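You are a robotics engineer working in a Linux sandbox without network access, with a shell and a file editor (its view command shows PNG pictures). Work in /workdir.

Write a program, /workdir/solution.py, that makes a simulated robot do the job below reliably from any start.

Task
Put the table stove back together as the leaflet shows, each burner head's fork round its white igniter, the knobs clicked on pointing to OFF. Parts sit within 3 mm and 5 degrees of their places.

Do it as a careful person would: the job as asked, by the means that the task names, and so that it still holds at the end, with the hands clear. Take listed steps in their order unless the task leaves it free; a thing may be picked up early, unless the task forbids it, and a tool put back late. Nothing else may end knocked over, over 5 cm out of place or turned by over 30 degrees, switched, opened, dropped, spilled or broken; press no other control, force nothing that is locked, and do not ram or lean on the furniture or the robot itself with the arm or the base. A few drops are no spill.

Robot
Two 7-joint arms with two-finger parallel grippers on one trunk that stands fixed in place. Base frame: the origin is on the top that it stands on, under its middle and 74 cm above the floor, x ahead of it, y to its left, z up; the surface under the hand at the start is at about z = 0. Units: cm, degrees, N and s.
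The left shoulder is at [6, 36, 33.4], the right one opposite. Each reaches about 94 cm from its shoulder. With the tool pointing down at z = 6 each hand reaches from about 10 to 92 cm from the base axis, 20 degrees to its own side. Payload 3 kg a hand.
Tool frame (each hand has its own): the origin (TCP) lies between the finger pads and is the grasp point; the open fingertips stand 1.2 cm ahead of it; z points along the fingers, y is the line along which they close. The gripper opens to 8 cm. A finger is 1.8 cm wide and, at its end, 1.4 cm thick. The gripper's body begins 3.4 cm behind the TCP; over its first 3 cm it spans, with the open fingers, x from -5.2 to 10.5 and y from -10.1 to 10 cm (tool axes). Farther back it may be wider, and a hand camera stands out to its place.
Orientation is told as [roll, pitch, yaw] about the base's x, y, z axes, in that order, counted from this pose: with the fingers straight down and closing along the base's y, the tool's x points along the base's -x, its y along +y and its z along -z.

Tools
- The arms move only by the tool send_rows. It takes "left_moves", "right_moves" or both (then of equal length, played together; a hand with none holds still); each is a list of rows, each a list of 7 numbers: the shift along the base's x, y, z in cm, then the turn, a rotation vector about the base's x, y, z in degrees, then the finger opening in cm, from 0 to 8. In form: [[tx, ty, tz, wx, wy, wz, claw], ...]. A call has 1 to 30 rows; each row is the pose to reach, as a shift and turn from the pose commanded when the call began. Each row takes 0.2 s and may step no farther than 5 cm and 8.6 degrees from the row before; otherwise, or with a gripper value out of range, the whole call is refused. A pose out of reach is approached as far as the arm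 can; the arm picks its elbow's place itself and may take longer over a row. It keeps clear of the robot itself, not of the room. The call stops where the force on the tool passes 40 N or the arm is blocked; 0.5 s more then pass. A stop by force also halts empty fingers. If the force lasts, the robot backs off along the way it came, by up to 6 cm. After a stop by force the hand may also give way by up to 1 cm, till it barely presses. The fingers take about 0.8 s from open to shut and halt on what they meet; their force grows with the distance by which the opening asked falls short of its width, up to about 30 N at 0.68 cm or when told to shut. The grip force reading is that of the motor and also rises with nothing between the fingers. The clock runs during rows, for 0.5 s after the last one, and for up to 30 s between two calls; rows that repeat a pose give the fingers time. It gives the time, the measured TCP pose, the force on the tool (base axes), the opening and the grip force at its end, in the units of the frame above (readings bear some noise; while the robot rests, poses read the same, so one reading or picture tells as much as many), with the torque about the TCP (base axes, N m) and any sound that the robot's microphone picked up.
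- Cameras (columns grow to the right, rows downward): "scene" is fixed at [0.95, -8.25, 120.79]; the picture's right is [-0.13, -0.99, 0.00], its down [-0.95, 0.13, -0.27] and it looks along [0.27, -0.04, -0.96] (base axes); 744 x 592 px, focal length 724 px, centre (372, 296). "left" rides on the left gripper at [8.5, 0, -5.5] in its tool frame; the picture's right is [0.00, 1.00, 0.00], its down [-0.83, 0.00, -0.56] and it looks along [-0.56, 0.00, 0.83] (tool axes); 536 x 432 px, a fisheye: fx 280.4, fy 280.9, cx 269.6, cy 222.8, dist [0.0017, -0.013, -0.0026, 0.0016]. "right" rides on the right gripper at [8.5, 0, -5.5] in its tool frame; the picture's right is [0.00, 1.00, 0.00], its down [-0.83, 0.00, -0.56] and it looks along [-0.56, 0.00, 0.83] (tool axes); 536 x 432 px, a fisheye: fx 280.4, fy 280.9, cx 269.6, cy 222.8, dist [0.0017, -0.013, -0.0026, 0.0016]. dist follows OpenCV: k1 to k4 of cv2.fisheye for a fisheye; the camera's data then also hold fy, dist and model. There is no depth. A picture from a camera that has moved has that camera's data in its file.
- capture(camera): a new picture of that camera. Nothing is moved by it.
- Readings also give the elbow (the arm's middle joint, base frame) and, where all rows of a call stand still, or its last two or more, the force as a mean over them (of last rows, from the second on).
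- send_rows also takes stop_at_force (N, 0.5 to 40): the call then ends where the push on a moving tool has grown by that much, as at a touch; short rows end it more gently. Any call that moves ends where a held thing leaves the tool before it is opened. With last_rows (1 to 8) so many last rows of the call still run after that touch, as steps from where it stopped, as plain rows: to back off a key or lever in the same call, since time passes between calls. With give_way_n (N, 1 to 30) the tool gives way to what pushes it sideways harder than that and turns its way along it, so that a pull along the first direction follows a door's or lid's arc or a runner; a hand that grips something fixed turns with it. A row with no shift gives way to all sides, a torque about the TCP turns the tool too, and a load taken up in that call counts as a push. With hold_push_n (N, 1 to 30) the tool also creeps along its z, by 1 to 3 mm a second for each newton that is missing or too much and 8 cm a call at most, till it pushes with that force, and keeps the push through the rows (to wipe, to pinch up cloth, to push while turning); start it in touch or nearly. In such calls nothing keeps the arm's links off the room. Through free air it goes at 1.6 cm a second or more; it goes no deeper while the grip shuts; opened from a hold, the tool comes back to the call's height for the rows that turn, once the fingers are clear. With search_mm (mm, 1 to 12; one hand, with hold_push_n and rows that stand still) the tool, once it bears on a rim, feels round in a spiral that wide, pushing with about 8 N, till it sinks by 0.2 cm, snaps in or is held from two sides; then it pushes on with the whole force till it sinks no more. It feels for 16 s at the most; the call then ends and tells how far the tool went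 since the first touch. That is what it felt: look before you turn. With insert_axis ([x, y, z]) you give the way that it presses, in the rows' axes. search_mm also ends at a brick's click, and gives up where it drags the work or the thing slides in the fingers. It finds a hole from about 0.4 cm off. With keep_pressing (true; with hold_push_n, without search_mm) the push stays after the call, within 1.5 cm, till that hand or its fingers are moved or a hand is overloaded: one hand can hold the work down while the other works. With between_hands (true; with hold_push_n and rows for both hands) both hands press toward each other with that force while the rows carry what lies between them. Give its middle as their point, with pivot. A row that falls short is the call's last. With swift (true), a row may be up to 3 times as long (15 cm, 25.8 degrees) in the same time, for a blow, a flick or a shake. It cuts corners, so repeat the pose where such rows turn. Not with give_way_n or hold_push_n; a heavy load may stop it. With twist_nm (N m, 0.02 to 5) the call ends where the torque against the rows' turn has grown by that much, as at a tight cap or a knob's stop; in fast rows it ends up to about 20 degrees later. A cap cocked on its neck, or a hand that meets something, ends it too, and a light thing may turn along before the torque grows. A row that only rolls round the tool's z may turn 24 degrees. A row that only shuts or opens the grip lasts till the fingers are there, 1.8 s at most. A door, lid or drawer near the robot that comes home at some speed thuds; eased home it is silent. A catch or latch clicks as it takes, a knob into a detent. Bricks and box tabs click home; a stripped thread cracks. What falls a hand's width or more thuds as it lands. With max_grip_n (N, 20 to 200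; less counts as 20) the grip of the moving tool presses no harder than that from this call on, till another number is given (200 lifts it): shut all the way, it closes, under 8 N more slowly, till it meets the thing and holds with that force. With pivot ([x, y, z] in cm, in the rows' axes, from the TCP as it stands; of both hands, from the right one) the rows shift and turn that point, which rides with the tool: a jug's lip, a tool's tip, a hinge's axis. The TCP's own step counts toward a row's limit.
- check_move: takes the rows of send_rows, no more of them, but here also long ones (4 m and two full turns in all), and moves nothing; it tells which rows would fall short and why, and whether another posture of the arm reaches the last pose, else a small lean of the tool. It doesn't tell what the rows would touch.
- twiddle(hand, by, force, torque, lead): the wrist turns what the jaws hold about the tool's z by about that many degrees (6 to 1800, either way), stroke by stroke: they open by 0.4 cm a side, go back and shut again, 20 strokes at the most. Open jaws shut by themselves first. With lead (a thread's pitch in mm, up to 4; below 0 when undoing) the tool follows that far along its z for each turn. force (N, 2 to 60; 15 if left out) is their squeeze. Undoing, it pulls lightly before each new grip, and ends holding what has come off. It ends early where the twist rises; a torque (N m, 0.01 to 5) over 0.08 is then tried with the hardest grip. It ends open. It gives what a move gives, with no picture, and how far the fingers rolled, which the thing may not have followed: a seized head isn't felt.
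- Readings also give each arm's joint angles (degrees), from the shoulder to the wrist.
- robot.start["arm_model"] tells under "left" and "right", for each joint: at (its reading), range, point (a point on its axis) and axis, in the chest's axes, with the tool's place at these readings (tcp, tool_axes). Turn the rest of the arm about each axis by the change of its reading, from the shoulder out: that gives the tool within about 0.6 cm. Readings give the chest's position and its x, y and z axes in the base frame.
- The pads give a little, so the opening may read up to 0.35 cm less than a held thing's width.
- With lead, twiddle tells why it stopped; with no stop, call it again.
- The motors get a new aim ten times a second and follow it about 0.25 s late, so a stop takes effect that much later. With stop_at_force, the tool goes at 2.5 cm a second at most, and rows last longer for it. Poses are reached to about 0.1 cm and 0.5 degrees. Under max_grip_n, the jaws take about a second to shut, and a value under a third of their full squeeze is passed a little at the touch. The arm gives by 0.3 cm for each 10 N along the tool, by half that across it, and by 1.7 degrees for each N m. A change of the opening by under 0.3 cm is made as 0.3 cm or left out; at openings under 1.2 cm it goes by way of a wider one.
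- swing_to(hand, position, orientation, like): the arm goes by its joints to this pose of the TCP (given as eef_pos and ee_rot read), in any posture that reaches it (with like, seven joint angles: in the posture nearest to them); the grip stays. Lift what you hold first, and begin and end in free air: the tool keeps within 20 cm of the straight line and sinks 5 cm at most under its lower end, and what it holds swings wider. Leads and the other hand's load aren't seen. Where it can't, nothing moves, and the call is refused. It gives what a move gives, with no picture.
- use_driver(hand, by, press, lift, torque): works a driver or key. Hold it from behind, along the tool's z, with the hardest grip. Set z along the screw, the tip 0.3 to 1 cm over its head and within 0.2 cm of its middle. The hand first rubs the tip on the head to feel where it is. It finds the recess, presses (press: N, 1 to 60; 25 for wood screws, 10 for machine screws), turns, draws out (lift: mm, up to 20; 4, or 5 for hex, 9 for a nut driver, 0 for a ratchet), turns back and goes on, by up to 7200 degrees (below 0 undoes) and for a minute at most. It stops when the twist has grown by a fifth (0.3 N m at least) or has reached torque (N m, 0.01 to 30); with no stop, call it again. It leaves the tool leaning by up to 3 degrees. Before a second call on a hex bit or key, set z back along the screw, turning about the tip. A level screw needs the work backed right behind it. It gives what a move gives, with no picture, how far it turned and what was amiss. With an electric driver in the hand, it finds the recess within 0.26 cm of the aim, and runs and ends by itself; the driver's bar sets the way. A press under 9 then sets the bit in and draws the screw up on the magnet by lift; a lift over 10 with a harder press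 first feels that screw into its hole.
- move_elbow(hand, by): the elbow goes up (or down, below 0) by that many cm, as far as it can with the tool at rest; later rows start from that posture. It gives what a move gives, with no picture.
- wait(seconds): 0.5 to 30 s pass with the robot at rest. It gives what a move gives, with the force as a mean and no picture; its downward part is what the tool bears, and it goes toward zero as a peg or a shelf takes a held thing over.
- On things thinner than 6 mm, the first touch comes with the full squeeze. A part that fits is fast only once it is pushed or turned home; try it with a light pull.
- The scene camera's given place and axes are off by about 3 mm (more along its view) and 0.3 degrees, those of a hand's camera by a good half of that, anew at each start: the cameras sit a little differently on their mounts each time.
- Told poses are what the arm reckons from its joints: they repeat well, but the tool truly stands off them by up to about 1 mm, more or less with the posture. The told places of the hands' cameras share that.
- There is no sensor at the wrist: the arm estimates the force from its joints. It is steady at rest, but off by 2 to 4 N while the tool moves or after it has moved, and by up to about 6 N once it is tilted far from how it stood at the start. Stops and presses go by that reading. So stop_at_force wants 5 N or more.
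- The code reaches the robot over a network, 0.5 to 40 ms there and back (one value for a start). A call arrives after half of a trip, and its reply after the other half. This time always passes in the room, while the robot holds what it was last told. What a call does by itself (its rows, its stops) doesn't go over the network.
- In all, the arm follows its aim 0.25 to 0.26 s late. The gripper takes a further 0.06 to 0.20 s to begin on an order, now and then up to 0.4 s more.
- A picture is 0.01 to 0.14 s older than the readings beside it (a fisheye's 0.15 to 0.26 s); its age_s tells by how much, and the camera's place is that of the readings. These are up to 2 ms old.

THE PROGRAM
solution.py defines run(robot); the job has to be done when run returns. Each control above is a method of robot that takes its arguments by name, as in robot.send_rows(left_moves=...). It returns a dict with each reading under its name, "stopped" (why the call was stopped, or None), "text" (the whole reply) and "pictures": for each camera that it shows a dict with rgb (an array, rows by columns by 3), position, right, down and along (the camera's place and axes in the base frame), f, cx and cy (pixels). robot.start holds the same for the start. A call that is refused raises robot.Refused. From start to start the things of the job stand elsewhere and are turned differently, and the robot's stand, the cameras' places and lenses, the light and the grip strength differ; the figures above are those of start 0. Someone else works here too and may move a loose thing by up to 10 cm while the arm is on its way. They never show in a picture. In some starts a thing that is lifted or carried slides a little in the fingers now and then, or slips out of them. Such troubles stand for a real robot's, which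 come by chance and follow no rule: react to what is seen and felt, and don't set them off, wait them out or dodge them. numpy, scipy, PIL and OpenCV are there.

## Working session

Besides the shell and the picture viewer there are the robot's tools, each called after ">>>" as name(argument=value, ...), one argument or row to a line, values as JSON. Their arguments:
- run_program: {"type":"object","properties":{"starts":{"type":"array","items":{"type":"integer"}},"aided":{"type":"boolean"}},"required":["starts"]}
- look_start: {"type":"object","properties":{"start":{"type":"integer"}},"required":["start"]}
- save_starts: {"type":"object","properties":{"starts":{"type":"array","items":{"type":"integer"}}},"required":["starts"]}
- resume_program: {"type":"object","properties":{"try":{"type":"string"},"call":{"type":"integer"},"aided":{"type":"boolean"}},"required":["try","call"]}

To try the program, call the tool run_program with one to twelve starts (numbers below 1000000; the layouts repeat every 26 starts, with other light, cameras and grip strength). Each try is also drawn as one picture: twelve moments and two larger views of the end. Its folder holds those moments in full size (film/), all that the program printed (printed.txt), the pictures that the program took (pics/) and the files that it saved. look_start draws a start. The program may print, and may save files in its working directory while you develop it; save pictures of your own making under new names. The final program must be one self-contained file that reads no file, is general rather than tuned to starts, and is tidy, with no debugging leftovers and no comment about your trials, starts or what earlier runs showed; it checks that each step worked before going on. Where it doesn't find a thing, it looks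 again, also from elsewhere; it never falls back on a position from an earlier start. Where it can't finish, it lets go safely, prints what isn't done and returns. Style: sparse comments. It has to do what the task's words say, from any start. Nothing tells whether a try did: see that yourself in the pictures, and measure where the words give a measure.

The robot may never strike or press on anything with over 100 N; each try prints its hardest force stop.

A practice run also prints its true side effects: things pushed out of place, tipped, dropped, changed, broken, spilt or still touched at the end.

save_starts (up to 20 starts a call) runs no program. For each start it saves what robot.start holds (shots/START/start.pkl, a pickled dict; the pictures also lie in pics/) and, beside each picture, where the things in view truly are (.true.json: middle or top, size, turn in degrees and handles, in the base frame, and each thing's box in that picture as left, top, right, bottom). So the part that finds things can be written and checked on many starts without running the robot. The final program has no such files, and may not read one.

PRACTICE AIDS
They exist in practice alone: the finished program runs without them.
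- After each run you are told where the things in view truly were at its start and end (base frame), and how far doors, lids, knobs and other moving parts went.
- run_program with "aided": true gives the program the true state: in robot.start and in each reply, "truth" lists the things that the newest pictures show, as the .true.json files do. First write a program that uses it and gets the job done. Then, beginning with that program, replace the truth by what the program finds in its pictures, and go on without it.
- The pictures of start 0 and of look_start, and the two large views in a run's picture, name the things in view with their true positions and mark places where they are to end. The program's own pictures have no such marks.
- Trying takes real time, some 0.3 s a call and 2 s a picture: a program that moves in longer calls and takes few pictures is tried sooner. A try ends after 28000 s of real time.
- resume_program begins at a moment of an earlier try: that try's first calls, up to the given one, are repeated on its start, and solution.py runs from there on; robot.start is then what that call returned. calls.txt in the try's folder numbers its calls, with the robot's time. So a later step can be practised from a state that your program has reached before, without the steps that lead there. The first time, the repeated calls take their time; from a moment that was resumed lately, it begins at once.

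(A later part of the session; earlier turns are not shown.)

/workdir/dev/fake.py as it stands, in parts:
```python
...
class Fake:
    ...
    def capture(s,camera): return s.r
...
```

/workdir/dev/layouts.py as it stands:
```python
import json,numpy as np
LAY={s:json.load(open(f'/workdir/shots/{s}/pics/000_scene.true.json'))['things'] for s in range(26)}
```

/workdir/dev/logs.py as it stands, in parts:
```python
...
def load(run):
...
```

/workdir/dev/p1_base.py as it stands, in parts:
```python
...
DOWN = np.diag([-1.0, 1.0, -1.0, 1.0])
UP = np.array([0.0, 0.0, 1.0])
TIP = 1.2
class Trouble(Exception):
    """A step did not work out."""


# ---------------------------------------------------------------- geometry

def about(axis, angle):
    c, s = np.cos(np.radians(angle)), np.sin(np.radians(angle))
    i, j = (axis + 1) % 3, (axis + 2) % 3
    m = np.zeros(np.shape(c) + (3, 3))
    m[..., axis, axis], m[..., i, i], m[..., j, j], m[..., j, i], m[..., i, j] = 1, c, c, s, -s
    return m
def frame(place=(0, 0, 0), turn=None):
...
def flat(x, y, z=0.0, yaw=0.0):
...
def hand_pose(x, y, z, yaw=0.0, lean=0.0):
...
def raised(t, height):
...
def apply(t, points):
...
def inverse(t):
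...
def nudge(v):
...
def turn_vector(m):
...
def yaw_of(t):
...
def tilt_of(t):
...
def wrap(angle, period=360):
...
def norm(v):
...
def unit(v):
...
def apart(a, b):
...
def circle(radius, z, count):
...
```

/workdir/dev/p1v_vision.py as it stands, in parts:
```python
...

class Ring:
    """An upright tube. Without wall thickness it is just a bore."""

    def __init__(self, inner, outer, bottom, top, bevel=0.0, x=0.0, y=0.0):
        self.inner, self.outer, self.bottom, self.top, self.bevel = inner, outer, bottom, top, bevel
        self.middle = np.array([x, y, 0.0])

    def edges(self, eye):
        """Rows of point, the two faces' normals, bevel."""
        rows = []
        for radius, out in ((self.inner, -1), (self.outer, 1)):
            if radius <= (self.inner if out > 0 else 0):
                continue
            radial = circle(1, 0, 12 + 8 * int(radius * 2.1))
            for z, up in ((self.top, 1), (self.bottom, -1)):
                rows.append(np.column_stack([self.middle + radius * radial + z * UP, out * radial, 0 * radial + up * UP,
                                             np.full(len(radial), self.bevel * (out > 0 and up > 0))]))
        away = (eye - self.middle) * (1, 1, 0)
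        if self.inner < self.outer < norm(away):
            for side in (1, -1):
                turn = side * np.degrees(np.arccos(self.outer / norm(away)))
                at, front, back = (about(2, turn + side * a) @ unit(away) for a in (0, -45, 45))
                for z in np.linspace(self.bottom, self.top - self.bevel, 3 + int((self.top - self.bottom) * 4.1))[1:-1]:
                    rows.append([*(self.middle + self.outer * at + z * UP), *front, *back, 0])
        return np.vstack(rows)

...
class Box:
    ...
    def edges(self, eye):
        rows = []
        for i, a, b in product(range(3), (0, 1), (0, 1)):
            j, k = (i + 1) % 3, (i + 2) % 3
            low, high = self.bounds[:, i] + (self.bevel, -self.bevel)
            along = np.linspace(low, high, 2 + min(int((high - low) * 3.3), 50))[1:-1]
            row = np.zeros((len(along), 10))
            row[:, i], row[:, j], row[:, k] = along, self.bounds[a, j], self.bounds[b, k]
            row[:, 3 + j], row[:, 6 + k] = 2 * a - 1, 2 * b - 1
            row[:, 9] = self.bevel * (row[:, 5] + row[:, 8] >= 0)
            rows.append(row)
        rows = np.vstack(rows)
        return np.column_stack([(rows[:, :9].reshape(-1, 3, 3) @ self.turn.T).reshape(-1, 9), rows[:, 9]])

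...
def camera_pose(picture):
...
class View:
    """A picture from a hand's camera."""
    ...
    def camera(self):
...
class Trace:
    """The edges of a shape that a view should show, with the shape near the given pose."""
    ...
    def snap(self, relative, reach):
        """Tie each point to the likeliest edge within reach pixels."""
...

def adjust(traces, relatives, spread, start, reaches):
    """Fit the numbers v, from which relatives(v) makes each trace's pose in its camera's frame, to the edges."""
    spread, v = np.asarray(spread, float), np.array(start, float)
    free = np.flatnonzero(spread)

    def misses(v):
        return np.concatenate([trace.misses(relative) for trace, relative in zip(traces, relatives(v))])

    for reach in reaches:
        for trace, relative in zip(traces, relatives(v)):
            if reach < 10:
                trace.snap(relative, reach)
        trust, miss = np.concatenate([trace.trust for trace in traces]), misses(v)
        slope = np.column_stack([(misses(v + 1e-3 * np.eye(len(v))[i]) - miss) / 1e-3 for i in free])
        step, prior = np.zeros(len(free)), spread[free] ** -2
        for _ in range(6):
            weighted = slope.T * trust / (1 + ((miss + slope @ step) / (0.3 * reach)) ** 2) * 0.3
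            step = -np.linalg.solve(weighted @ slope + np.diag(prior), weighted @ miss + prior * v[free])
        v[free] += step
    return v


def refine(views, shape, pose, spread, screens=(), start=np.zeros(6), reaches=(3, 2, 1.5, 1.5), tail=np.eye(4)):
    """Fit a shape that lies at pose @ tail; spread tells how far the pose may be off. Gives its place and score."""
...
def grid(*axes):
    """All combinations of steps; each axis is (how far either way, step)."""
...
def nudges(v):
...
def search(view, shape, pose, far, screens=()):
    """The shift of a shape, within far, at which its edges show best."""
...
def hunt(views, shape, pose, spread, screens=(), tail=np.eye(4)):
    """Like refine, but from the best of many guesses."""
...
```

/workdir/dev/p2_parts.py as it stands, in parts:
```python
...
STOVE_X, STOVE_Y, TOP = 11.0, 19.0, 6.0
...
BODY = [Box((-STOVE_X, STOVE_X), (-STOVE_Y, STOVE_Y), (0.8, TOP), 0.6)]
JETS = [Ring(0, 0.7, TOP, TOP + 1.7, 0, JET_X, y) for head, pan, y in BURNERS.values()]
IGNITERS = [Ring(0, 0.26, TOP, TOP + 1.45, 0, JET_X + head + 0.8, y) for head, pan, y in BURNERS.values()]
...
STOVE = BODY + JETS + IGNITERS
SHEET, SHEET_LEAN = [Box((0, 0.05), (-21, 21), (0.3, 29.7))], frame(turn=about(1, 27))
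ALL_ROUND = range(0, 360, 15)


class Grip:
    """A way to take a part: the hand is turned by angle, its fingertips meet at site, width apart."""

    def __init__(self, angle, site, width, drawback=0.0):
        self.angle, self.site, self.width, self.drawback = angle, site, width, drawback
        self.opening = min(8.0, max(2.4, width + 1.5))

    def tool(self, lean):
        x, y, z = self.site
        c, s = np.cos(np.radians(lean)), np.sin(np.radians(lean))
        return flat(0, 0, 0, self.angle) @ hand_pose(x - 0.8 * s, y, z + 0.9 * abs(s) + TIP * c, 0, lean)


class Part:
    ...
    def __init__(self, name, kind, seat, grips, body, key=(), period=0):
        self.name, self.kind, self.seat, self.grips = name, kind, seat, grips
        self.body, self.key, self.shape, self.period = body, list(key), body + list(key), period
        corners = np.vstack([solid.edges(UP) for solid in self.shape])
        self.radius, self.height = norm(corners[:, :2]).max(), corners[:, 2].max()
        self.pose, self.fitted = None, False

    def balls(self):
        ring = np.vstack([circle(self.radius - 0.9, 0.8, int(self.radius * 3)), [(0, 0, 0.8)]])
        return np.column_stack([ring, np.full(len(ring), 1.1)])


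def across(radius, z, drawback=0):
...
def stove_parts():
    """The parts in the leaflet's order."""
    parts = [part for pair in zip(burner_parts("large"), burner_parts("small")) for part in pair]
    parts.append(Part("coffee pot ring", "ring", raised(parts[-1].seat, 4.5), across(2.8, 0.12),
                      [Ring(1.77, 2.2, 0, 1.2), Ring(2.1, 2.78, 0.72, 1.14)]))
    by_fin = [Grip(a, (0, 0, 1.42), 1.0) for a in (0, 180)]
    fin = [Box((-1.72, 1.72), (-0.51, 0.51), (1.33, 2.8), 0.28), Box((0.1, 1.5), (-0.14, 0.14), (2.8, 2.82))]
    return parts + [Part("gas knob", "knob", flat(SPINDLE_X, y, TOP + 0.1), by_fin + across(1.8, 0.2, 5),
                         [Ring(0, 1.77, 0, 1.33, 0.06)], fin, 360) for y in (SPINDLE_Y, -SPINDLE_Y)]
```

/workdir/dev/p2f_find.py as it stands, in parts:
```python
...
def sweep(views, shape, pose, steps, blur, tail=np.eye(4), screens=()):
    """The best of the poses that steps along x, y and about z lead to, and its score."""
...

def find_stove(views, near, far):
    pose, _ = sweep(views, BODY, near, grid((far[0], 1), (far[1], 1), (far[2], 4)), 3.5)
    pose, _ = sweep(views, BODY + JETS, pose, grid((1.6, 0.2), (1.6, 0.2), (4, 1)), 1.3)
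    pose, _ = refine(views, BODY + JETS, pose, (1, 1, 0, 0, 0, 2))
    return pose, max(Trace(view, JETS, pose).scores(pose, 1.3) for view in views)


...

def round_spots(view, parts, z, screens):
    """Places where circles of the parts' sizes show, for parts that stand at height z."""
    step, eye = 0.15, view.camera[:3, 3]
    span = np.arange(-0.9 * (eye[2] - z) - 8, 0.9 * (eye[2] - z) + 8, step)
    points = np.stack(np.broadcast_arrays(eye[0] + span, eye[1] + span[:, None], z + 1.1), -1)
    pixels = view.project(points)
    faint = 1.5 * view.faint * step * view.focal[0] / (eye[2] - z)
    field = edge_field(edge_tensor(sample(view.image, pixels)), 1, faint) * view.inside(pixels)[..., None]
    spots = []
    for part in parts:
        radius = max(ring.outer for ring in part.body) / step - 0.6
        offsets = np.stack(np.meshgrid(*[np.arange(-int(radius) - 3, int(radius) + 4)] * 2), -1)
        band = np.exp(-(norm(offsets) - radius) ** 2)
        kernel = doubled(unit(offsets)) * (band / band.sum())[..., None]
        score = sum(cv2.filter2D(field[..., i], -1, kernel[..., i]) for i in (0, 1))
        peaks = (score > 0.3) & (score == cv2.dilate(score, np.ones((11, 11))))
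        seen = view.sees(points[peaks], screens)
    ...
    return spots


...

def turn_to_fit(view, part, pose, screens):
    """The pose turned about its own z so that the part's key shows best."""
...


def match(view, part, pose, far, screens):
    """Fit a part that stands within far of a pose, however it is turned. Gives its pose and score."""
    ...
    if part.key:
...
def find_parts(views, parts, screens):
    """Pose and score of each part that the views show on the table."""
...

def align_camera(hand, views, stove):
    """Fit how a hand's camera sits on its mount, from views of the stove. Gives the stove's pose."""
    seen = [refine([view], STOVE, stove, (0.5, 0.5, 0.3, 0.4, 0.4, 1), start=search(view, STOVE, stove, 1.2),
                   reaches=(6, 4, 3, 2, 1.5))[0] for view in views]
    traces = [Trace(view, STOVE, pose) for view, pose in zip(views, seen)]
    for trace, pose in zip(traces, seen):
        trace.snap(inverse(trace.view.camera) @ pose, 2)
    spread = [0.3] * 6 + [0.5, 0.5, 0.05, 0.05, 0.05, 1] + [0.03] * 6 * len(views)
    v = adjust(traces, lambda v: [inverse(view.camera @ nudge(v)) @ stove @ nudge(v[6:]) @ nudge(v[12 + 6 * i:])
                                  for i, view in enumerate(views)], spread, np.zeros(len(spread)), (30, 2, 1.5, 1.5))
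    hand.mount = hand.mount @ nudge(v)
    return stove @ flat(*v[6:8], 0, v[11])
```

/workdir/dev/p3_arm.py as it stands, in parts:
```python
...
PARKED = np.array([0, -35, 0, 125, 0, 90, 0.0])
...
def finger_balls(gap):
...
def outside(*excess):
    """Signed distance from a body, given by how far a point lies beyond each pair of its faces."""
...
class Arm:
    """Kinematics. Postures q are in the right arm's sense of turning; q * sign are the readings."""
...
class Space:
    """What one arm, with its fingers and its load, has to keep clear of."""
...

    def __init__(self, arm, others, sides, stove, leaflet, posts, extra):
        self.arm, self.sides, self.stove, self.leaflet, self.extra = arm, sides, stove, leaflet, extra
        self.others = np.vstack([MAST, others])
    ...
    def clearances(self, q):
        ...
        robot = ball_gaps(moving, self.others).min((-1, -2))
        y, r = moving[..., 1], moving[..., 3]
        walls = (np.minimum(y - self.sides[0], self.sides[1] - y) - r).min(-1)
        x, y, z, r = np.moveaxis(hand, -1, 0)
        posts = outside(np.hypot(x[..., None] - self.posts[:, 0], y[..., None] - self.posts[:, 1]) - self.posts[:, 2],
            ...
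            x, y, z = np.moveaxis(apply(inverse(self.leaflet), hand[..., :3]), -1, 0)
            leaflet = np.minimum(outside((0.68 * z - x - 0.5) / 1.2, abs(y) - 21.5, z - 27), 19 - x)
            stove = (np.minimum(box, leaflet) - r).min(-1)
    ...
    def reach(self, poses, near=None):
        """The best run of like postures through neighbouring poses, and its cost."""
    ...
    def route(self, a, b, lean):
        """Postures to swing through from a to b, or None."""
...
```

View /tmp/a.png

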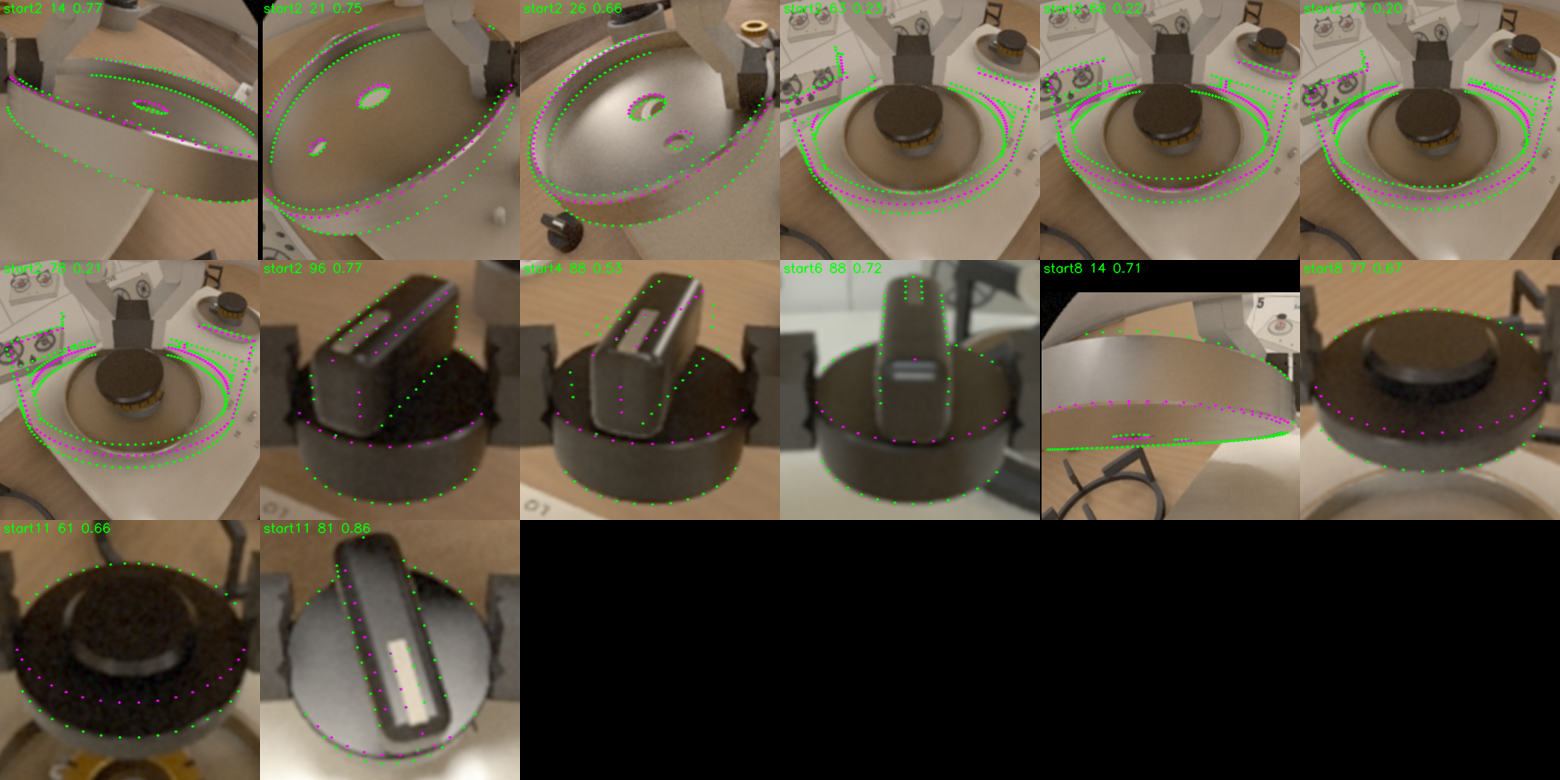

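```bash
cd /workdir/dev && python3 - <<'E'
s=open('p1v_vision.py').read()
s=s.replace('''        rows = []
        for radius, out in''','''        rows, dense = [], density(eye - self.middle - self.top * UP)
        for radius, out in''')
s=s.replace("radial = circle(1, 0, 12 + 8 * int(radius * 2.1))","radial = circle(1, 0, 10 + int(6.3 * radius * dense))")
s=s.replace("3 + int((self.top - self.bottom) * 4.1))[1:-1]","3 + int((self.top - self.bottom) * dense))[1:-1]")
s=s.replace('''        rows = []
        for i, a, b in product''','''        rows, dense = [], density(eye - self.turn @ self.bounds.mean(0))
        for i, a, b in product''')
s=s.replace("2 + min(int((high - low) * 3.3), 50))","2 + min(int((high - low) * dense), 70))")
s=s.replace('''class Ring:''','''def density(sight):
    """Edge points to the centimetre."""
    return np.clip(80 / norm(sight), 2.8, 8)


class Ring:''')
s=s.replace('''    for reach in reaches:
        for trace, relative in zip(traces, relatives(v)):
            if reach < 10:
                trace.snap(relative, reach)
''','''    for reach in reaches:
        for trace, relative in zip(traces, relatives(v)):
            if snap:
                trace.snap(relative, reach)
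''').replace("def adjust(traces, relatives, spread, start, reaches):","def adjust(traces, relatives, spread, start, reaches, snap=True):")
open('p1v_vision.py','w').write(s)

s=open('p2f_find.py').read()
i=s.index('def find_stove'); j=s.index('def round_spots')
s=s[:i]+'''def find_stove(views, near, far, screens=()):
    pose, _ = sweep(views, BODY, near, grid((far[0], 1), (far[1], 1), (far[2], 4)), 3.5)
    pose, _ = sweep(views, BODY + JETS, pose, grid((1.6, 0.2), (1.6, 0.2), (4, 1)), 1.3, screens=screens)
    return refine(views, BODY + JETS, pose, (1, 1, 0, 0, 0, 2), screens)


def find_leaflet(views, stove):
    """The middle of the leaflet's lower edge, x towards the back; unseen, it may be right behind the stove."""
    near = flat(*apply(stove, (STOVE_X + 6, 0, 0)))
    pose, score = sweep(views, SHEET, near, grid((5.5, 0.5), (9, 0.5), (8, 2)), 2, SHEET_LEAN, [(BODY, stove)])
    return pose if score > 0.3 else stove @ flat(STOVE_X + 2, 0)


def find_wall(views, within):
    """Where the table ends at the right, beyond y = within."""
    line = [Box((12, 66), (-1, 0), (-1, 0))]
    ys = np.arange(within, within - 45, -0.25)
    poses = nudges(np.outer(ys, np.eye(6)[1]))
    scores = np.mean([Trace(view, line, poses[60]).scores(poses, 1.3) for view in views], 0)
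    return ys[np.argmax(scores > 0.8 * scores.max())] if scores.max() > 0.2 else within - 3


'''+s[j:]
i=s.index('def turn_to_fit'); j=s.index('def match')
s=s[:i]+'''def turn_to_fit(view, part, pose, screens, far=180):
    """The pose turned about its own z, by far degrees at most, so that the part's key shows best."""
    far = min(far, part.period / 2)
    yaws, scores = np.arange(-far, far, 1.5), []
    for group in np.array_split(yaws, len(yaws) // 31 + 1):
        trace = Trace(view, part.shape, pose @ flat(0, 0, 0, group.mean()), screens, 150, part.key)
        scores.append(trace.scores(pose @ nudges(np.outer(group, np.eye(6)[5]))) * trace.share ** 0.25)
    return pose @ flat(0, 0, 0, yaws[(np.concatenate(scores) - 0.02 * abs(yaws) / far).argmax()])


def settle(view, part, pose, spread, screens=(), tail=np.eye(4)):
    """Fit a part that may be shifted and tilted any way from pose @ tail. Gives its pose and score."""
    pose, score = hunt([view], part.shape, pose, spread, screens, tail)
    if part.period == 360:
        pose = turn_to_fit(view, part, pose, screens, 15)
        pose, score = refine([view], part.shape, pose, (0.05, 0.05, 0.05, 1, 1, 2), screens, reaches=(2, 1.5))
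    return pose, score


'''+s[j:]
i=s.index('def align_camera')
s=s[:i]+'''def align_camera(hand, views, stove):
    """Fit how a hand's camera sits on its mount, from views of the stove. Gives the stove's pose and score."""
    def relatives(v):
        return [inverse(view.camera @ nudge(v)) @ stove @ nudge(v[6:]) @ nudge(v[12 + 6 * i:])
                for i, view in enumerate(views)]

    traces, scores = [], []
    for view in views:
        pose, score = refine([view], STOVE, stove, (0.5, 0.5, 0.3, 0.4, 0.4, 1), start=search(view, STOVE, stove, 1.5),
                             reaches=(6, 4, 3, 2, 1.5))
        traces.append(Trace(view, STOVE, pose))
        traces[-1].snap(inverse(view.camera) @ pose, 2)
        scores.append(score)
    spread = [0.3] * 3 + [0.15] * 3 + [0.5, 0.5, 0.02, 0.03, 0.03, 1] + [0.03, 0.03, 0.01, 0.04, 0.04, 0.04] * len(views)
    v = adjust(traces, relatives, spread, np.zeros(len(spread)), (30,), snap=False)
    v = adjust(traces, relatives, spread, v, (2, 1.5, 1.5))
    if min(scores) > 0.5:
        hand.mount = hand.mount @ nudge(v)
    return stove @ flat(*v[6:8], 0, v[11]), min(scores)


'''
open('p2f_find.py','w').write(s)

s=open('p2_parts.py').read()
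s=s.replace('''    by_fin = [Grip(a, (0, 0, 1.42), 1.0) for a in (0, 180)]''','''    by_fin = [Grip(a, (0, 0, z), 1.0, 4 * (z - 1.42)) for a in (0, 180) for z in (1.42, 2.0)]''')
s=s.replace("by_fin + across(1.8, 0.2, 5)","by_fin + across(1.8, 0.2, DETOUR)")
s=s.replace("ALL_ROUND = range(0, 360, 15)","ALL_ROUND = range(0, 360, 15)\nDETOUR = 30")
s=s.replace('''    """A way to take a part: the hand is turned by angle, its fingertips meet at site, width apart."""''','''    """A way to take a part: the hand is turned by angle, its fingertips meet at site, width apart.
    With a drawback of DETOUR it only serves to bring the part to where it can be taken better."""''')
open('p2_parts.py','w').write(s)

s=open('p3_arm.py').read()
s=s.replace("def __init__(self, arm, others, sides, stove, leaflet, posts, extra):\n        self.arm, self.sides, self.stove,","def __init__(self, arm, others, wall, stove, leaflet, posts, extra):\n        self.arm, self.wall, self.stove,")
s=s.replace('''        y, r = moving[..., 1], moving[..., 3]
        walls = (np.minimum(y - self.sides[0], self.sides[1] - y) - r).min(-1)
''','''        x, y, z, r = np.moveaxis(moving, -1, 0)
        back = np.inf if self.leaflet is None else self.leaflet[0, 3] + 19.5
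        walls = (np.minimum(y - self.wall, back - x) - r).min(-1)
''')
s=s.replace("leaflet = np.minimum(outside((0.68 * z - x - 0.5) / 1.2, abs(y) - 21.5, z - 27), 19 - x)","leaflet = outside((0.51 * z - x - 0.8) / 1.12, abs(y) - 21.8, z - 27)")
open('p3_arm.py','w').write(s)
E
cat > p4_hand.py <<'E'
class Hand:
    """One arm with its gripper and camera. hold is the pose of the load in the tool's frame."""

    def __init__(self, job, name):
        self.job, self.robot, self.name = job, job.robot, name
        self.arm = Arm(job.robot.start, name)
        self.claw, self.load, self.grip, self.hold = min(8.0, self.gap), None, None, None
        self.mount = inverse(self.pose) @ camera_pose(job.robot.start["pictures"][name])

    def reading(self, what):
        return np.array(self.job.reply[self.name + "_" + what], float)

    @property
    def pose(self):
        turn = Rotation.from_euler("xyz", self.reading("ee_rot"), degrees=True)
        return frame(self.reading("eef_pos"), turn.as_matrix()) @ DOWN

    @property
    def q(self):
        return self.reading("joint angles") * self.arm.sign

    @property
    def gap(self):
        return float(self.reading("finger_gap"))

    @property
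    def parked(self):
        return np.abs(self.q - PARKED).max() < 6

    def call(self, control, **arguments):
        try:
            self.job.reply = getattr(self.robot, control)(**arguments)
        except self.robot.Refused as reason:
            raise Refusal(f"the {self.name} arm refused a move: {reason}")
        stopped = self.job.reply["stopped"]
        if self.load and stopped and "left the tool" in stopped:
            raise Slip(f"the {self.load.name} slipped out of the fingers")
        return stopped

    def swing(self, q):
        """Go to a posture by the joints or, if that is refused, lead the tool along the same way."""
        tool = self.arm.tool(q)
        turn = Rotation.from_matrix((tool @ DOWN)[:3, :3]).as_euler("xyz", degrees=True)
        try:
            stopped = self.call("swing_to", hand=self.name, position=tool[:3, 3].tolist(), orientation=turn.tolist(),
                                like=(q * self.arm.sign).tolist())
        except Refusal:
            way = np.linspace(self.q, q, int(np.abs(q - self.q).max() / 20) + 2)[1:]
            stopped = any(self.move(self.arm.tool(posture), 2) for posture in way)
        if stopped:
            raise Trouble(f"the {self.name} arm was stopped on its way")

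    def move(self, target, step=1.0, **options):
        """Go straight to a pose; tells why the move was stopped, if it was."""
        now = self.pose
        change = np.concatenate([target[:3, 3] - now[:3, 3], turn_vector(target @ inverse(now))])
        n = int(min(30, max(norm(change[:3]) / step, norm(change[3:]) / 4) + 1))
        return self.send([change * (i + 1) / n for i in range(n)], **options)

    def send(self, steps, **options):
        rows = [[*map(float, step), self.claw] for step in steps]
        return self.call("send_rows", **{self.name + "_moves": rows}, **options)

    def fingers(self, opening):
        self.claw = float(opening)
        self.send(np.zeros((3, 6)))

    def look(self):
        self.call("wait", seconds=0.5)
        return View(self.robot.capture(camera=self.name)["pictures"][self.name], self)


E
python3 - <<'E'
s=open('/workdir/dev/p1_base.py').read()
s=s.replace('''    """A step did not work out."""
''','''    """A step did not work out."""


class Refusal(Trouble):
    """The robot would not make a move."""


class Slip(Trouble):
    """The load is no longer in the fingers."""
''')
open('/workdir/dev/p1_base.py','w').write(s)
E
cat > p5_job.py <<'E'
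# ---------------------------------------------------------------- the job

CRUISE = 13.5
LEANS = [(0,), (12, -12), (22, -24), (-36,)]
LOOKOUTS = [(56, -6), (56, -38), (30, -38), (28, -4), (30, 36), (56, 36)]
ELSEWHERE = [(0, 0), (-7, 7), (6, -3)]
RESTS_ON = {"crown": "head", "cap": "crown", "ring": "support"}


class Job:
    def __init__(self, robot):
        self.robot, self.reply = robot, robot.start
        self.hands = [Hand(self, "right"), Hand(self, "left")]
        self.parts = stove_parts()
        self.stove, self.leaflet, self.wall = None, None, -52.0

    # ---- moving about

    def other(self, hand):
        return self.hands[hand is self.hands[0]]

    def space(self, hand, skip=(), opening=None):
        """The room as it is now or, given an opening, as it will be for that hand with the other one parked."""
        other, extra = self.other(hand), finger_balls(opening or hand.gap)
        if hand.load and not opening:
            balls = hand.load.balls()
            extra = np.vstack([extra, np.column_stack([apply(hand.hold, balls[:, :3]), balls[:, 3]])])
        posts = [p.post() for p in self.parts if p.pose is not None and p is not hand.load and p not in skip]
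        if self.stove is not None:
            posts += [(*apply(self.stove, pin.middle)[:2], pin.outer, pin.top) for pin in JETS + IGNITERS
                      if not any(norm(p.seat[:2, 3] - pin.middle[:2]) < 4 for p in skip)]
        others = np.vstack([other.arm.balls(PARKED if opening else other.q, finger_balls(8)), other.arm.foot])
        return Space(hand.arm, others, self.wall, self.stove, self.leaflet, posts, extra)

    def travel(self, hand, q, skip=()):
        if np.abs(q - hand.q).max() < 0.3:
            return
        stops = self.space(hand, skip).route(hand.q, q, 12 if hand.load else 30)
        if stops is None:
            raise Trouble(f"there is no free way for the {hand.name} arm")
        for stop in stops:
            hand.swing(stop)

    def park(self, hand):
        if not hand.parked:
            self.travel(hand, PARKED)

    def look_from(self, hand, pose):
        self.park(self.other(hand))
        if hand.claw < 8:
            hand.fingers(8)
        run, _ = self.space(hand).reach([pose], hand.q)
        if run is not None:
            self.travel(hand, run[0])
        return hand.look()

    # ---- looking

    def screens(self, *but):
        things = [(BODY, self.stove), (SHEET, self.leaflet @ SHEET_LEAN)]
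        return things + self.fittings(*but)

    def fittings(self, *but):
        return [(p.shape, p.pose) for p in self.parts if p.fitted and p not in but]

    def overview(self, dx, dy):
        return [self.look_from(self.hands[y > 0], hand_pose(x + dx, y + dy, 34, 0, -20)) for x, y in LOOKOUTS]

    def explore(self):
        """Find the stove, the room round it and the parts, and align both cameras on the stove."""
        for hand in self.hands:
            self.park(hand)
        for shift in ELSEWHERE:
            views = self.overview(*shift)
            stove, score = find_stove(views[::3], flat(40, -5), (16, 26, 20))
            if score > 0.45:
                break
        else:
            raise Trouble("the stove is not to be seen")
        self.stove, self.leaflet = stove, find_leaflet(views, stove)
        for hand in self.hands[::-1]:
            side = hand.arm.side
            for rise in (0, 3):
                close = [self.look_from(hand, self.stove @ hand_pose(x, side * y, z + rise, side * yaw))
                         for x, y, z, yaw in ((-3, 0, 24, 0), (2, 4, 17, -90), (2, -4, 17, 90))]
                stove, score = align_camera(hand, close, self.stove)
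                if score > 0.5:
                    self.stove = stove
                    break
            else:
                raise Trouble(f"the {hand.name} camera does not show the stove clearly")
        self.take_stock(views)
        places = [p.pose[1, 3] - p.radius - 1 for p in self.parts if p.pose is not None]
        self.wall = find_wall(views[1:3], min(places + [-48]))

    def take_stock(self, views):
        loose = [p for p in self.parts if not p.fitted]
        found = find_parts(views, loose, self.screens())
        for part in loose:
            part.pose = found[part][0] if part in found else None

    def seek(self, part):
        for shift in ELSEWHERE:
            views = self.overview(*shift)
            stove, score = find_stove(views[::3], self.stove, (11, 11, 16))
            if score > 0.45 and apart(stove, self.stove) > 1:
                self.shift_stove(stove)
            self.take_stock(views)
            if part.pose is not None:
                return
        raise Trouble(f"the {part.name} is not to be seen")

    def shift_stove(self, pose):
        for part in self.parts:
            if part.fitted:
                part.pose = pose @ inverse(self.stove) @ part.pose
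        self.stove = pose

    def locate(self, hand, part, close):
        """Look at a part that is about to be taken; tells whether it lies as it was thought to."""
        view, before, screens = hand.look(), part.pose, self.screens(part)
        if tilt_of(before) > 2:
            pose, score = settle(view, part, before, (0.15, 0.15, 0.1, 2, 2, 2), screens)
        elif close:
            pose, score = refine([view], part.shape, before, (0.05, 0.05, 0, 0, 0, 1), screens)
        else:
            pose, score = match(view, part, before, 1.8, screens)
        if score < (0.35 if close else 0.45):
            part.pose = None
            raise Trouble(f"the {part.name} is no longer where it was")
        part.pose = pose
        return apart(pose, before) < 1 and abs(wrap(yaw_of(pose) - yaw_of(before))) < 12

    def inspect(self, hand, view):
        """See how the load sits in the fingers."""
        pose, score = settle(view, hand.load, view.tool, (0.35, 0.08, 0.3, 4, 12, 4), tail=hand.hold)
        if score < 0.42:
            raise Trouble(f"the {hand.load.name} does not show in the fingers")
        hand.hold = inverse(view.tool) @ pose

    def sight_stove(self, view, screens):
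        start = search(view, STOVE, self.stove, 0.6, screens)
        pose, score = refine([view], STOVE, self.stove, (0.12, 0.12, 0, 0, 0, 0.12), screens, start)
        if score < 0.3:
            raise Trouble("the stove is not where it was")
        self.shift_stove(pose)

    def sight(self, hand, view):
        """See where the load belongs: on the stove, but centred on what it will rest on."""
        part, held = hand.load, [(hand.load.shape, view.tool @ hand.hold)]
        self.sight_stove(view, self.fittings() + held)
        seat = self.stove @ part.seat
        for base in self.stack(part.seat):
            if base.kind == RESTS_ON.get(part.kind):
                pose, score = refine([view], base.shape, base.pose, (0.08, 0.08, 0, 0, 0, 1), self.fittings(base) + held)
                base.pose = pose if score > 0.4 else base.pose
                seat[:2, 3] += 0.75 * (base.pose - seat)[:2, 3]
        return seat

    def verify(self, part, view):
        """See whether a part that has been let go sits in its place."""
        self.sight_stove(view, self.fittings(part) + [(part.shape, part.pose)])
        seat = self.stove @ part.seat
        seat = seat @ flat(0, 0, 0, yaw_of(part.pose) - yaw_of(seat) - self.twist(part, part.pose))
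        pose, score = settle(view, part, seat, (0.2, 0.2, 0.15, 4, 4, 3), self.fittings(part))
        off = inverse(seat) @ pose
        part.fitted = (score > 0.4 and apart(pose, seat) < 0.26 and off[2, 3] < 0.2 and tilt_of(pose) < 4
                       and abs(self.twist(part, pose)) < 4.5)
        if not part.fitted:
            part.pose = pose if score > 0.4 else None
            raise Trouble(f"the {part.name} does not sit right")
        part.pose = flat(*pose[:2, 3], seat[2, 3], yaw_of(pose))

    def twist(self, part, pose):
        return wrap(yaw_of(pose) - yaw_of(self.stove @ part.seat), part.period) if part.period else 0

    # ---- planning

    def stack(self, place):
        """The fitted parts at a place on the stove."""
        return [p for p in self.parts if p.fitted and apart(p.seat, place) < 3]

    def around(self, part):
        """The part and what it lies on."""
        return [part] + self.stack(inverse(self.stove) @ part.pose)

    def pick_poses(self, part, tool):
        down = part.pose @ tool
        above = part.height + 0.7 - (tool[2, 3] - TIP)
        return [raised(down, max(CRUISE - part.pose[2, 3], 6.5)), raised(down, above), down]

    def place_poses(self, part, seat, tool):
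        down = seat @ tool
        aside = unit((seat - down)[:2, 3]) * (part.radius + 1.5) * (part.kind == "pan")
        return [flat(*aside, 6.5) @ down, raised(down, 2.6), down]

    def place_run(self, hand, part, grip, tool, near=None):
        """The best turn of the part about its seat, the postures that bring it there, and their cost."""
        space = self.space(hand, [part] + self.stack(part.seat), grip.opening)
        if part.period:
            yaws = np.arange(0, 360, part.period)
        else:
            yaws = np.arange(0, 360, 90 if part.kind == "ring" else 30) - yaw_of(tool @ DOWN)
        options = [(yaw, *space.reach(self.place_poses(part, self.stove @ part.seat @ flat(0, 0, 0, yaw), tool), near))
                   for yaw in yaws]
        return min(options, key=lambda option: option[2])

    def plan(self, part, failed):
        """The hand, grip and lean that suit both where the part lies and where it belongs."""
        best, least = None, np.inf
        for level, leans in enumerate(LEANS):
            for hand, lean in product(self.hands, leans):
                placing = {}
                for grip in part.grips:
                    poses = self.pick_poses(part, grip.tool(lean))
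                    cost = grip.drawback + 1.5 * level + 0.5 * hand.parked
                    cost += 3 * sum(norm(turn_vector(inverse(pose) @ poses[2])) < 35 for pose in failed)
                    if cost < least:
                        cost += self.space(hand, self.around(part), grip.opening).reach(poses, hand.q)[1]
                    if cost < least and grip.drawback < DETOUR:
                        key = grip.site, grip.angle % (part.period or 1)
                        if key not in placing:
                            placing[key] = self.place_run(hand, part, grip, grip.tool(lean))[2]
                        cost += min(placing[key], DETOUR)
                    if cost < least:
                        best, least = (hand, grip, lean), cost
            if least < 7 + level:
                break
        if best is None:
            raise Trouble(f"there is no way to grip the {part.name}")
        return best

    def free_spots(self, part):
        """Places on the table with room for a part and the gripper, the best first."""
        spots = grid((20, 2), (44, 2)) + (38, 0)
        x, y, _ = apply(inverse(self.stove), np.pad(spots, ((0, 0), (0, 1)))).T
        posts = np.array([p.post() for p in self.parts if p.pose is not None and p is not part]
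                         + [(0, 0, 10, 0)] + [(*hand.arm.shoulder[:2], 14, 0) for hand in self.hands])
        room = np.minimum((norm(spots[:, None] - posts[:, :2]) - posts[:, 2]).min(1), spots[:, 1] - self.wall - 5)
        room = np.minimum(room, outside(-x - STOVE_X, abs(y) - STOVE_Y - 3) - 1) - part.radius
        order = np.argsort(0.05 * norm(spots - self.stove[:2, 3]) - np.minimum(room, 9))
        return spots[order[room[order] > 0.5]]

    # ---- handling

    def pick(self, part, hand, grip, lean):
        """Take a part up; gives False if it lies otherwise than was planned for."""
        tool, skip = grip.tool(lean), self.around(part)
        self.park(self.other(hand))
        hand.fingers(grip.opening)
        for close in (False, True):
            run, _ = self.space(hand, skip, grip.opening).reach(self.pick_poses(part, tool), hand.q)
            if run is None:
                raise Trouble(f"the {part.name} is out of reach")
            self.travel(hand, run[int(close)], skip * close)
            if not self.locate(hand, part, close):
                return False
        hover, above, down = self.pick_poses(part, tool)
        hand.move(above)
        if hand.move(down, 0.3, stop_at_force=8):
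            raise Trouble(f"the fingers met something at the {part.name}")
        hand.fingers(0)
        if abs(hand.gap + 0.15 - grip.width) > 0.45:
            hand.fingers(grip.opening)
            raise Trouble(f"the fingers missed the {part.name}")
        hand.load, hand.grip, hand.hold = part, grip, inverse(hand.pose) @ part.pose
        if hand.move(raised(hand.pose, 3), 0.5):
            raise Trouble(f"the {part.name} did not come up")
        self.travel(hand, run[0], skip)
        self.inspect(hand, hand.look())
        if tilt_of(hand.pose @ hand.hold) > tilt_of(part.pose) + 20:
            raise Trouble(f"the {part.name} hangs askew")
        return True

    def let_go(self, hand):
        part, hand.load = hand.load, None
        part.pose = hand.pose @ hand.hold
        hand.fingers(min(8, max(1.6, hand.grip.width + 0.8)))
        hand.move(raised(hand.pose, 7), 1.2)

    def lower(self, hand, down):
        """Lower the load till it touches; tells how far above the pose down the hand stays."""
        hand.move(raised(down, -0.5), 0.15, stop_at_force=6)
        return hand.pose[2, 3] - down[2, 3]

    def click(self, hand, down, high):
        """Push a knob home on its spindle; tells whether it clicked."""
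        heard = self.reply["text"]
        if high > 0.5:
            hand.send(np.zeros((3, 6)), hold_push_n=14, search_mm=3, insert_axis=[0, 0, -1])
            heard += self.reply["text"]
        for force in (20, 30):
            if "snap" not in heard and hand.pose[2, 3] - down[2, 3] < 0.5:
                hand.move(raised(hand.pose, -1.6), 0.1, stop_at_force=force)
                heard += self.reply["text"]
        return "snap" in heard

    def place(self, hand, part):
        skip = self.stack(part.seat)
        for _ in range(3):
            yaw, run, _ = self.place_run(hand, part, hand.grip, inverse(hand.hold), hand.q)
            if run is None or hand.grip.drawback >= DETOUR:
                raise Trouble(f"the {part.name} has to be taken another way")
            self.travel(hand, run[0])
            view = hand.look()
            self.inspect(hand, view)
            seat, hold = self.sight(hand, view) @ flat(0, 0, 0, yaw), hand.hold
            hand.move(raised(seat, 2.6) @ inverse(hold), 1.5)
            self.inspect(hand, hand.look())
            down = seat @ inverse(hand.hold)
            hand.move(raised(down, 2.4))
            high = self.lower(hand, down)
            if self.click(hand, down, high) if part.kind == "knob" else high < 0.3:
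                self.let_go(hand)
                return self.verify(part, hand.look())
            hand.move(raised(down, 4))
            self.inspect(hand, hand.look())
        raise Trouble(f"the {part.name} does not go home")

    def set_down(self, hand):
        """Put the load on a free place on the table."""
        part, space = hand.load, self.space(hand, [hand.load], hand.grip.opening)
        tool = inverse(hand.hold)
        for spot, tool in product(self.free_spots(part)[:120:4], (tool, hand.grip.tool(0))):
            downs = [flat(*spot, 0, yaw) @ tool for yaw in range(0, 360, 45)]
            runs = [space.reach([raised(down, CRUISE), raised(down, 4), down], hand.q) for down in downs]
            (run, cost), down = min(zip(runs, downs), key=lambda option: option[0][1])
            if cost < 12:
                self.travel(hand, run[0])
                if not hand.move(raised(down, 2), 0.5, stop_at_force=6):
                    self.lower(hand, down)
                self.let_go(hand)
                part.pose = flat(*part.pose[:2, 3], 0, yaw_of(part.pose))
                return
        raise Trouble(f"there is no room to put the {part.name} down")

    def recover(self, slipped):
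        """Get both hands empty and clear of the things."""
        for hand in self.hands:
            try:
                if hand.pose[2, 3] < CRUISE + 1:
                    hand.move(raised(hand.pose, CRUISE + 1.5 - hand.pose[2, 3]))
                if hand.load and not slipped:
                    self.set_down(hand)
            except Slip:
                slipped = True
            if hand.load and slipped:
                hand.load.pose, hand.load = None, None

    def fit(self, part):
        failed = []
        for _ in range(9):
            try:
                if part.pose is None:
                    self.seek(part)
                hand, grip, lean = self.plan(part, failed)
                failed.append(part.pose @ grip.tool(lean))
                if self.pick(part, hand, grip, lean):
                    return self.place(hand, part)
                failed.pop()
            except Trouble as trouble:
                print(f"Trying again: {trouble}.")
                self.recover(isinstance(trouble, Slip))
        raise Trouble(f"the {part.name} could not be fitted")

    def assemble(self):
        try:
            self.explore()
            for part in self.parts:
                self.fit(part)
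        except Trouble as trouble:
            print(f"Stopping: {trouble}.")
        for hand in self.hands:
            try:
                self.park(hand)
            except Trouble as trouble:
                print(f"Not parked: {trouble}.")
        left = [part.name for part in self.parts if not part.fitted]
        print("Not done: " + ", ".join(left) + "." if left else "The stove is together.")


def run(robot):
    Job(robot).assemble()
E
python3 - <<'E'
s=open('/workdir/dev/p2_parts.py').read()
s=s.replace('''    def balls(self):''','''    def post(self):
        """An upright cylinder round the part: x, y, radius, top."""
        top = apply(self.pose, np.vstack([circle(self.radius, z, 8) for z in (0, self.height)]))[:, 2].max()
        return (*self.pose[:2, 3], self.radius, top)

    def balls(self):''')
s=s.replace("corners = np.vstack([solid.edges(UP) for solid in self.shape])","corners = np.vstack([solid.edges(9 * UP) for solid in self.shape])")
open('/workdir/dev/p2_parts.py','w').write(s)
E
cat > dbg.py <<'E'


# ======== development trace (not part of the final program)
import pickle, time, traceback, builtins
LOG, TRACE, SHORT, STATE = [], open('trace.txt', 'w'), [], dict(truth=[], job=None, tag='', part=None)
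np.set_printoptions(precision=2, suppress=True, linewidth=200)
def note(*a):
    builtins.print('%6.1f' % STATE['job'].reply['t'], *a, file=TRACE, flush=True)
def print(*a):
    note('>>', *a); SHORT.append('%d ' % STATE['job'].reply['t'] + ' '.join(map(str, a)).replace('Trying again: the ', ''))
def truth_pose(t):
    p = flat(t['centre'][0], t['centre'][1], t['foot_top_z'][0], t['yaw'] + 90)
    return p @ flat(-0.75 * ('table stove' in t['name']), 0)
def versus(part, pose):
    if pose is None: return 'none'
    c = apply(pose, (0.65 * (part.kind == 'head'), 0, part.height / 2))
    T = [t for t in STATE['truth'] if t['name'] == part.name]
    if not T: return 'at %s tilt %.0f' % (c, tilt_of(pose))
    t = min(T, key=lambda t: norm(c - t['centre']))
    return 'err %s yaw %.1f tilt %.1f/%s true %s' % (c - t['centre'], wrap(yaw_of(pose) - t['yaw'] - 90, part.period) if part.period else 0, tilt_of(pose), t['tilt'], t['centre'])
def look(self):
    self.call('wait', seconds=0.5)
    r = self.robot.capture(camera=self.name); pic = dict(r['pictures'][self.name]); v = View(pic, self)
    STATE['truth'] = r.get('truth', []); job = self.job
    pic['png'] = cv2.imencode('.png', pic.pop('rgb'))[1]; v.index = len(LOG)
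    LOG.append(dict(tag=[f.name for f in traceback.extract_stack()[-3:-1]], part=STATE['part'], cam=self.name, pic=pic, truth=STATE['truth'], tool=self.pose, gap=self.gap,
                    t=job.reply['t'], hold=self.hold if self.load else None, mount=self.mount, stove=job.stove, leaflet=job.leaflet, wall=job.wall,
                    parts=[(p.pose, p.fitted) for p in job.parts], q=self.q))
    return v
Hand.look = look
def spy(owner, name, after):
    f = getattr(owner, name) if owner else globals()[name]
    def g(*a, **k):
        t = time.process_time(); r = f(*a, **k); after(r, time.process_time() - t, *a, **k); return r
    setattr(owner, name, g) if owner else globals().__setitem__(name, g)
_call = Hand.call
def call(self, control, **a):
    try:
        return _call(self, control, **a)
    except Refusal as e:
        note('   REFUSED', control, str(e)[:200], self.q.round(), np.round(a.get('like', [0]) * self.arm.sign)); SHORT.append('refused'); raise
    finally:
        r = self.job.reply; s = r['stopped']
        extra = [l for l in r['text'].split('\n') if not l.startswith(('t:', 'left_', 'right_', 'chest', 'head pan', 'truth', 'stopped')) and 'joints allow' not in l]
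        if s or extra: note('    ', control, self.name, self.pose[:3, 3], 'F', r[self.name + '_ft_force'], 'gap', self.gap, '|', s and s.split('): ')[-1][:70], '|', str(extra)[:300])
Hand.call = call
def caller(): return traceback.extract_stack()[-4].name
spy(None, 'settle', lambda r, dt, v, part, *a, **k: note('  #%d' % v.index, caller(), part.name, '%.2f' % r[1], versus(part, r[0]), 'gap', v.hand.gap))
spy(None, 'match', lambda r, dt, v, part, *a, **k: caller() == 'locate' and note('  #%d' % v.index, 'match', part.name, '%.2f' % r[1], versus(part, r[0])))
def after_refine(r, dt, views, shape, pose, *a, **k):
    if caller() in ('locate', 'sight', 'sight_stove'): d = inverse(pose) @ r[0]; note('  #%d' % views[0].index, caller(), '%.2f' % r[1], 'moved', d[:2, 3], '%.2f' % yaw_of(d))
spy(None, 'refine', after_refine)
spy(None, 'find_stove', lambda r, dt, *a: note('stove', r[0][:2, 3], '%.1f score %.2f cpu %.1f' % (yaw_of(r[0]), r[1], dt)))
spy(None, 'align_camera', lambda r, dt, h, *a: note('align', h.name, r[0][:2, 3], '%.2f score %.2f' % (yaw_of(r[0]), r[1]), h.mount[:3, 3]))
spy(None, 'find_wall', lambda r, dt, *a: note('wall', r, 'leaflet', STATE['job'].leaflet[:2, 3]))
spy(None, 'find_parts', lambda r, dt, *a: note('parts cpu %.0f' % dt, [(p.name[0] + p.kind, v[0][:2, 3].round().tolist(), round(float(v[1]), 2)) for p, v in r.items()]))
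def after_plan(r, dt, job, part, failed):
    STATE['part'] = part.name; note('PLAN', part.name, part.pose[:3, 3], r[0].name, r[1].angle, np.array(r[1].site), r[2], 'cpu %.1f' % dt)
spy(Job, 'plan', after_plan)
spy(Job, 'lower', lambda r, dt, *a: note('  high %.2f' % r))
spy(Job, 'verify', lambda r, dt, job, part, v: note('FITTED', part.name, (inverse(job.stove @ part.seat) @ part.pose)[:2, 3], '%.1f' % job.twist(part, part.pose)))
def run(robot):
    job = STATE['job'] = Job(robot)
    try:
        job.assemble()
    except Exception:
        note(traceback.format_exc()); SHORT.append('CRASH ' + traceback.format_exc()[-400:])
    finally:
        pickle.dump(LOG, open('log.pkl', 'wb'))
        builtins.print(' | '.join(SHORT)[:900])
E
cat > build.sh <<'E'
#!/bin/bash
cd /workdir/dev
cat p1_base.py p1v_vision.py p2_parts.py p2f_find.py p3_arm.py p4_hand.py p5_job.py "$@" > ../solution.py
python3 -c "import ast;ast.parse(open('/workdir/solution.py').read())"
E
./build.sh dbg.py; cat > /tmp/tp.py <<'E'
# planning feasibility over all layouts
import sys,pickle,time,types; sys.path.insert(0,'/workdir/dev')
for f in ('p1_base','p1v_vision','p2_parts','p2f_find','p3_arm','p4_hand','p5_job'): exec(compile(open(f'/workdir/dev/{f}.py').read(),f'/workdir/dev/{f}.py','exec'))
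from layouts import LAY
np.set_printoptions(precision=1,suppress=True,linewidth=200)
def truth_pose(t):
    p = flat(t['centre'][0], t['centre'][1], t['foot_top_z'][0], t['yaw'] + 90)
    return p @ flat(-0.65*('head' in t['name'])-0.75*('table stove' in t['name'])-9.65*('leaflet' in t['name']), 0)
def mkjob(n):
    r=types.SimpleNamespace(start=pickle.load(open(f'/workdir/shots/{n}/start.pkl','rb'))); j=Job(r); j.reply=dict(j.reply)
    for h in j.hands: j.reply[h.name+'_joint angles']=PARKED*h.arm.sign
    T=list(LAY[n]); get=lambda nm:next((t for t in T if t['name']==nm),None)
    j.stove=truth_pose(get('table stove')); lf=get('leaflet'); j.leaflet=truth_pose(lf) if lf else j.stove@flat(16,0)
    for p in j.parts:
        t=get(p.name)
        if t: T.remove(t); p.pose=truth_pose(t)
    j.wall=min(j.leaflet[1,3]-58,min(p.pose[1,3]-p.radius-3 for p in j.parts if p.pose is not None))
    return j
if __name__=='__main__':
  for n in map(int,sys.argv[1:]):
    j=mkjob(n); out=[]; t0=time.time()
    for p in j.parts:
        if p.pose is not None:
            try:
                h,g,l=j.plan(p,[]); pc=j.space(h,[p],g.opening).reach(j.pick_poses(p,g.tool(l)))[1]; c=j.place_run(h,p,g,g.tool(l))[2]
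                if l or pc>6 or c>6 or g.drawback>2.5: out.append(f'{p.name[0]}{p.kind}{p.pose[:2,3].round()} {h.name[0]} l{l} d{g.drawback:.0f} {pc:.0f}/{c:.0f}')
            except Trouble as e: out.append(f'{p.name} {p.pose[:2,3]} NO WAY')
        p.pose,p.fitted=j.stove@p.seat,True
    print(n,'%.0fs'%(time.time()-t0),'; '.join(out),flush=True)
E
(OMP_NUM_THREADS=1 python3 /tmp/tp.py $(seq 0 12) > /tmp/o1 2>&1 &  OMP_NUM_THREADS=1 python3 /tmp/tp.py $(seq 13 25) > /tmp/o2 2>&1; wait); cat /tmp/o1 /tmp/o2
```

```text
Traceback (most recent call last):
  File "/tmp/tp.py", line 25, in <module>
    h,g,l=j.plan(p,[]); pc=j.space(h,[p],g.opening).reach(j.pick_poses(p,g.tool(l)))[1]; c=j.place_run(h,p,g,g.tool(l))[2]
          ~~~~~~^^^^^^
  File "/workdir/dev/p5_job.py", line 219, in plan
    cost += self.space(hand, self.around(part), grip.opening).reach(poses, hand.q)[1]
            ~~~~~~~~~~^^^^^^^^^^^^^^^^^^^^^^^^^^^^^^^^^^^^^^^
  File "/workdir/dev/p5_job.py", line 33, in space
    return Space(hand.arm, others, self.wall, self.stove, self.leaflet, posts, extra)
  File "/workdir/dev/p3_arm.py", line 122, in __init__
    self.arm, self.wall, self.stove, self.leaflet, self.extra = arm, sides, stove, leaflet, extra
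                                                                     ^^^^^
NameError: name 'sides' is not defined
Traceback (most recent call last):
  File "/tmp/tp.py", line 25, in <module>
    h,g,l=j.plan(p,[]); pc=j.space(h,[p],g.opening).reach(j.pick_poses(p,g.tool(l)))[1]; c=j.place_run(h,p,g,g.tool(l))[2]
          ~~~~~~^^^^^^
  File "/workdir/dev/p5_job.py", line 219, in plan
    cost += self.space(hand, self.around(part), grip.opening).reach(poses, hand.q)[1]
            ~~~~~~~~~~^^^^^^^^^^^^^^^^^^^^^^^^^^^^^^^^^^^^^^^
  File "/workdir/dev/p5_job.py", line 33, in space
    return Space(hand.arm, others, self.wall, self.stove, self.leaflet, posts, extra)
  File "/workdir/dev/p3_arm.py", line 122, in __init__
    self.arm, self.wall, self.stove, self.leaflet, self.extra = arm, sides, stove, leaflet, extra
                                                                     ^^^^^
NameError: name 'sides' is not defined
```

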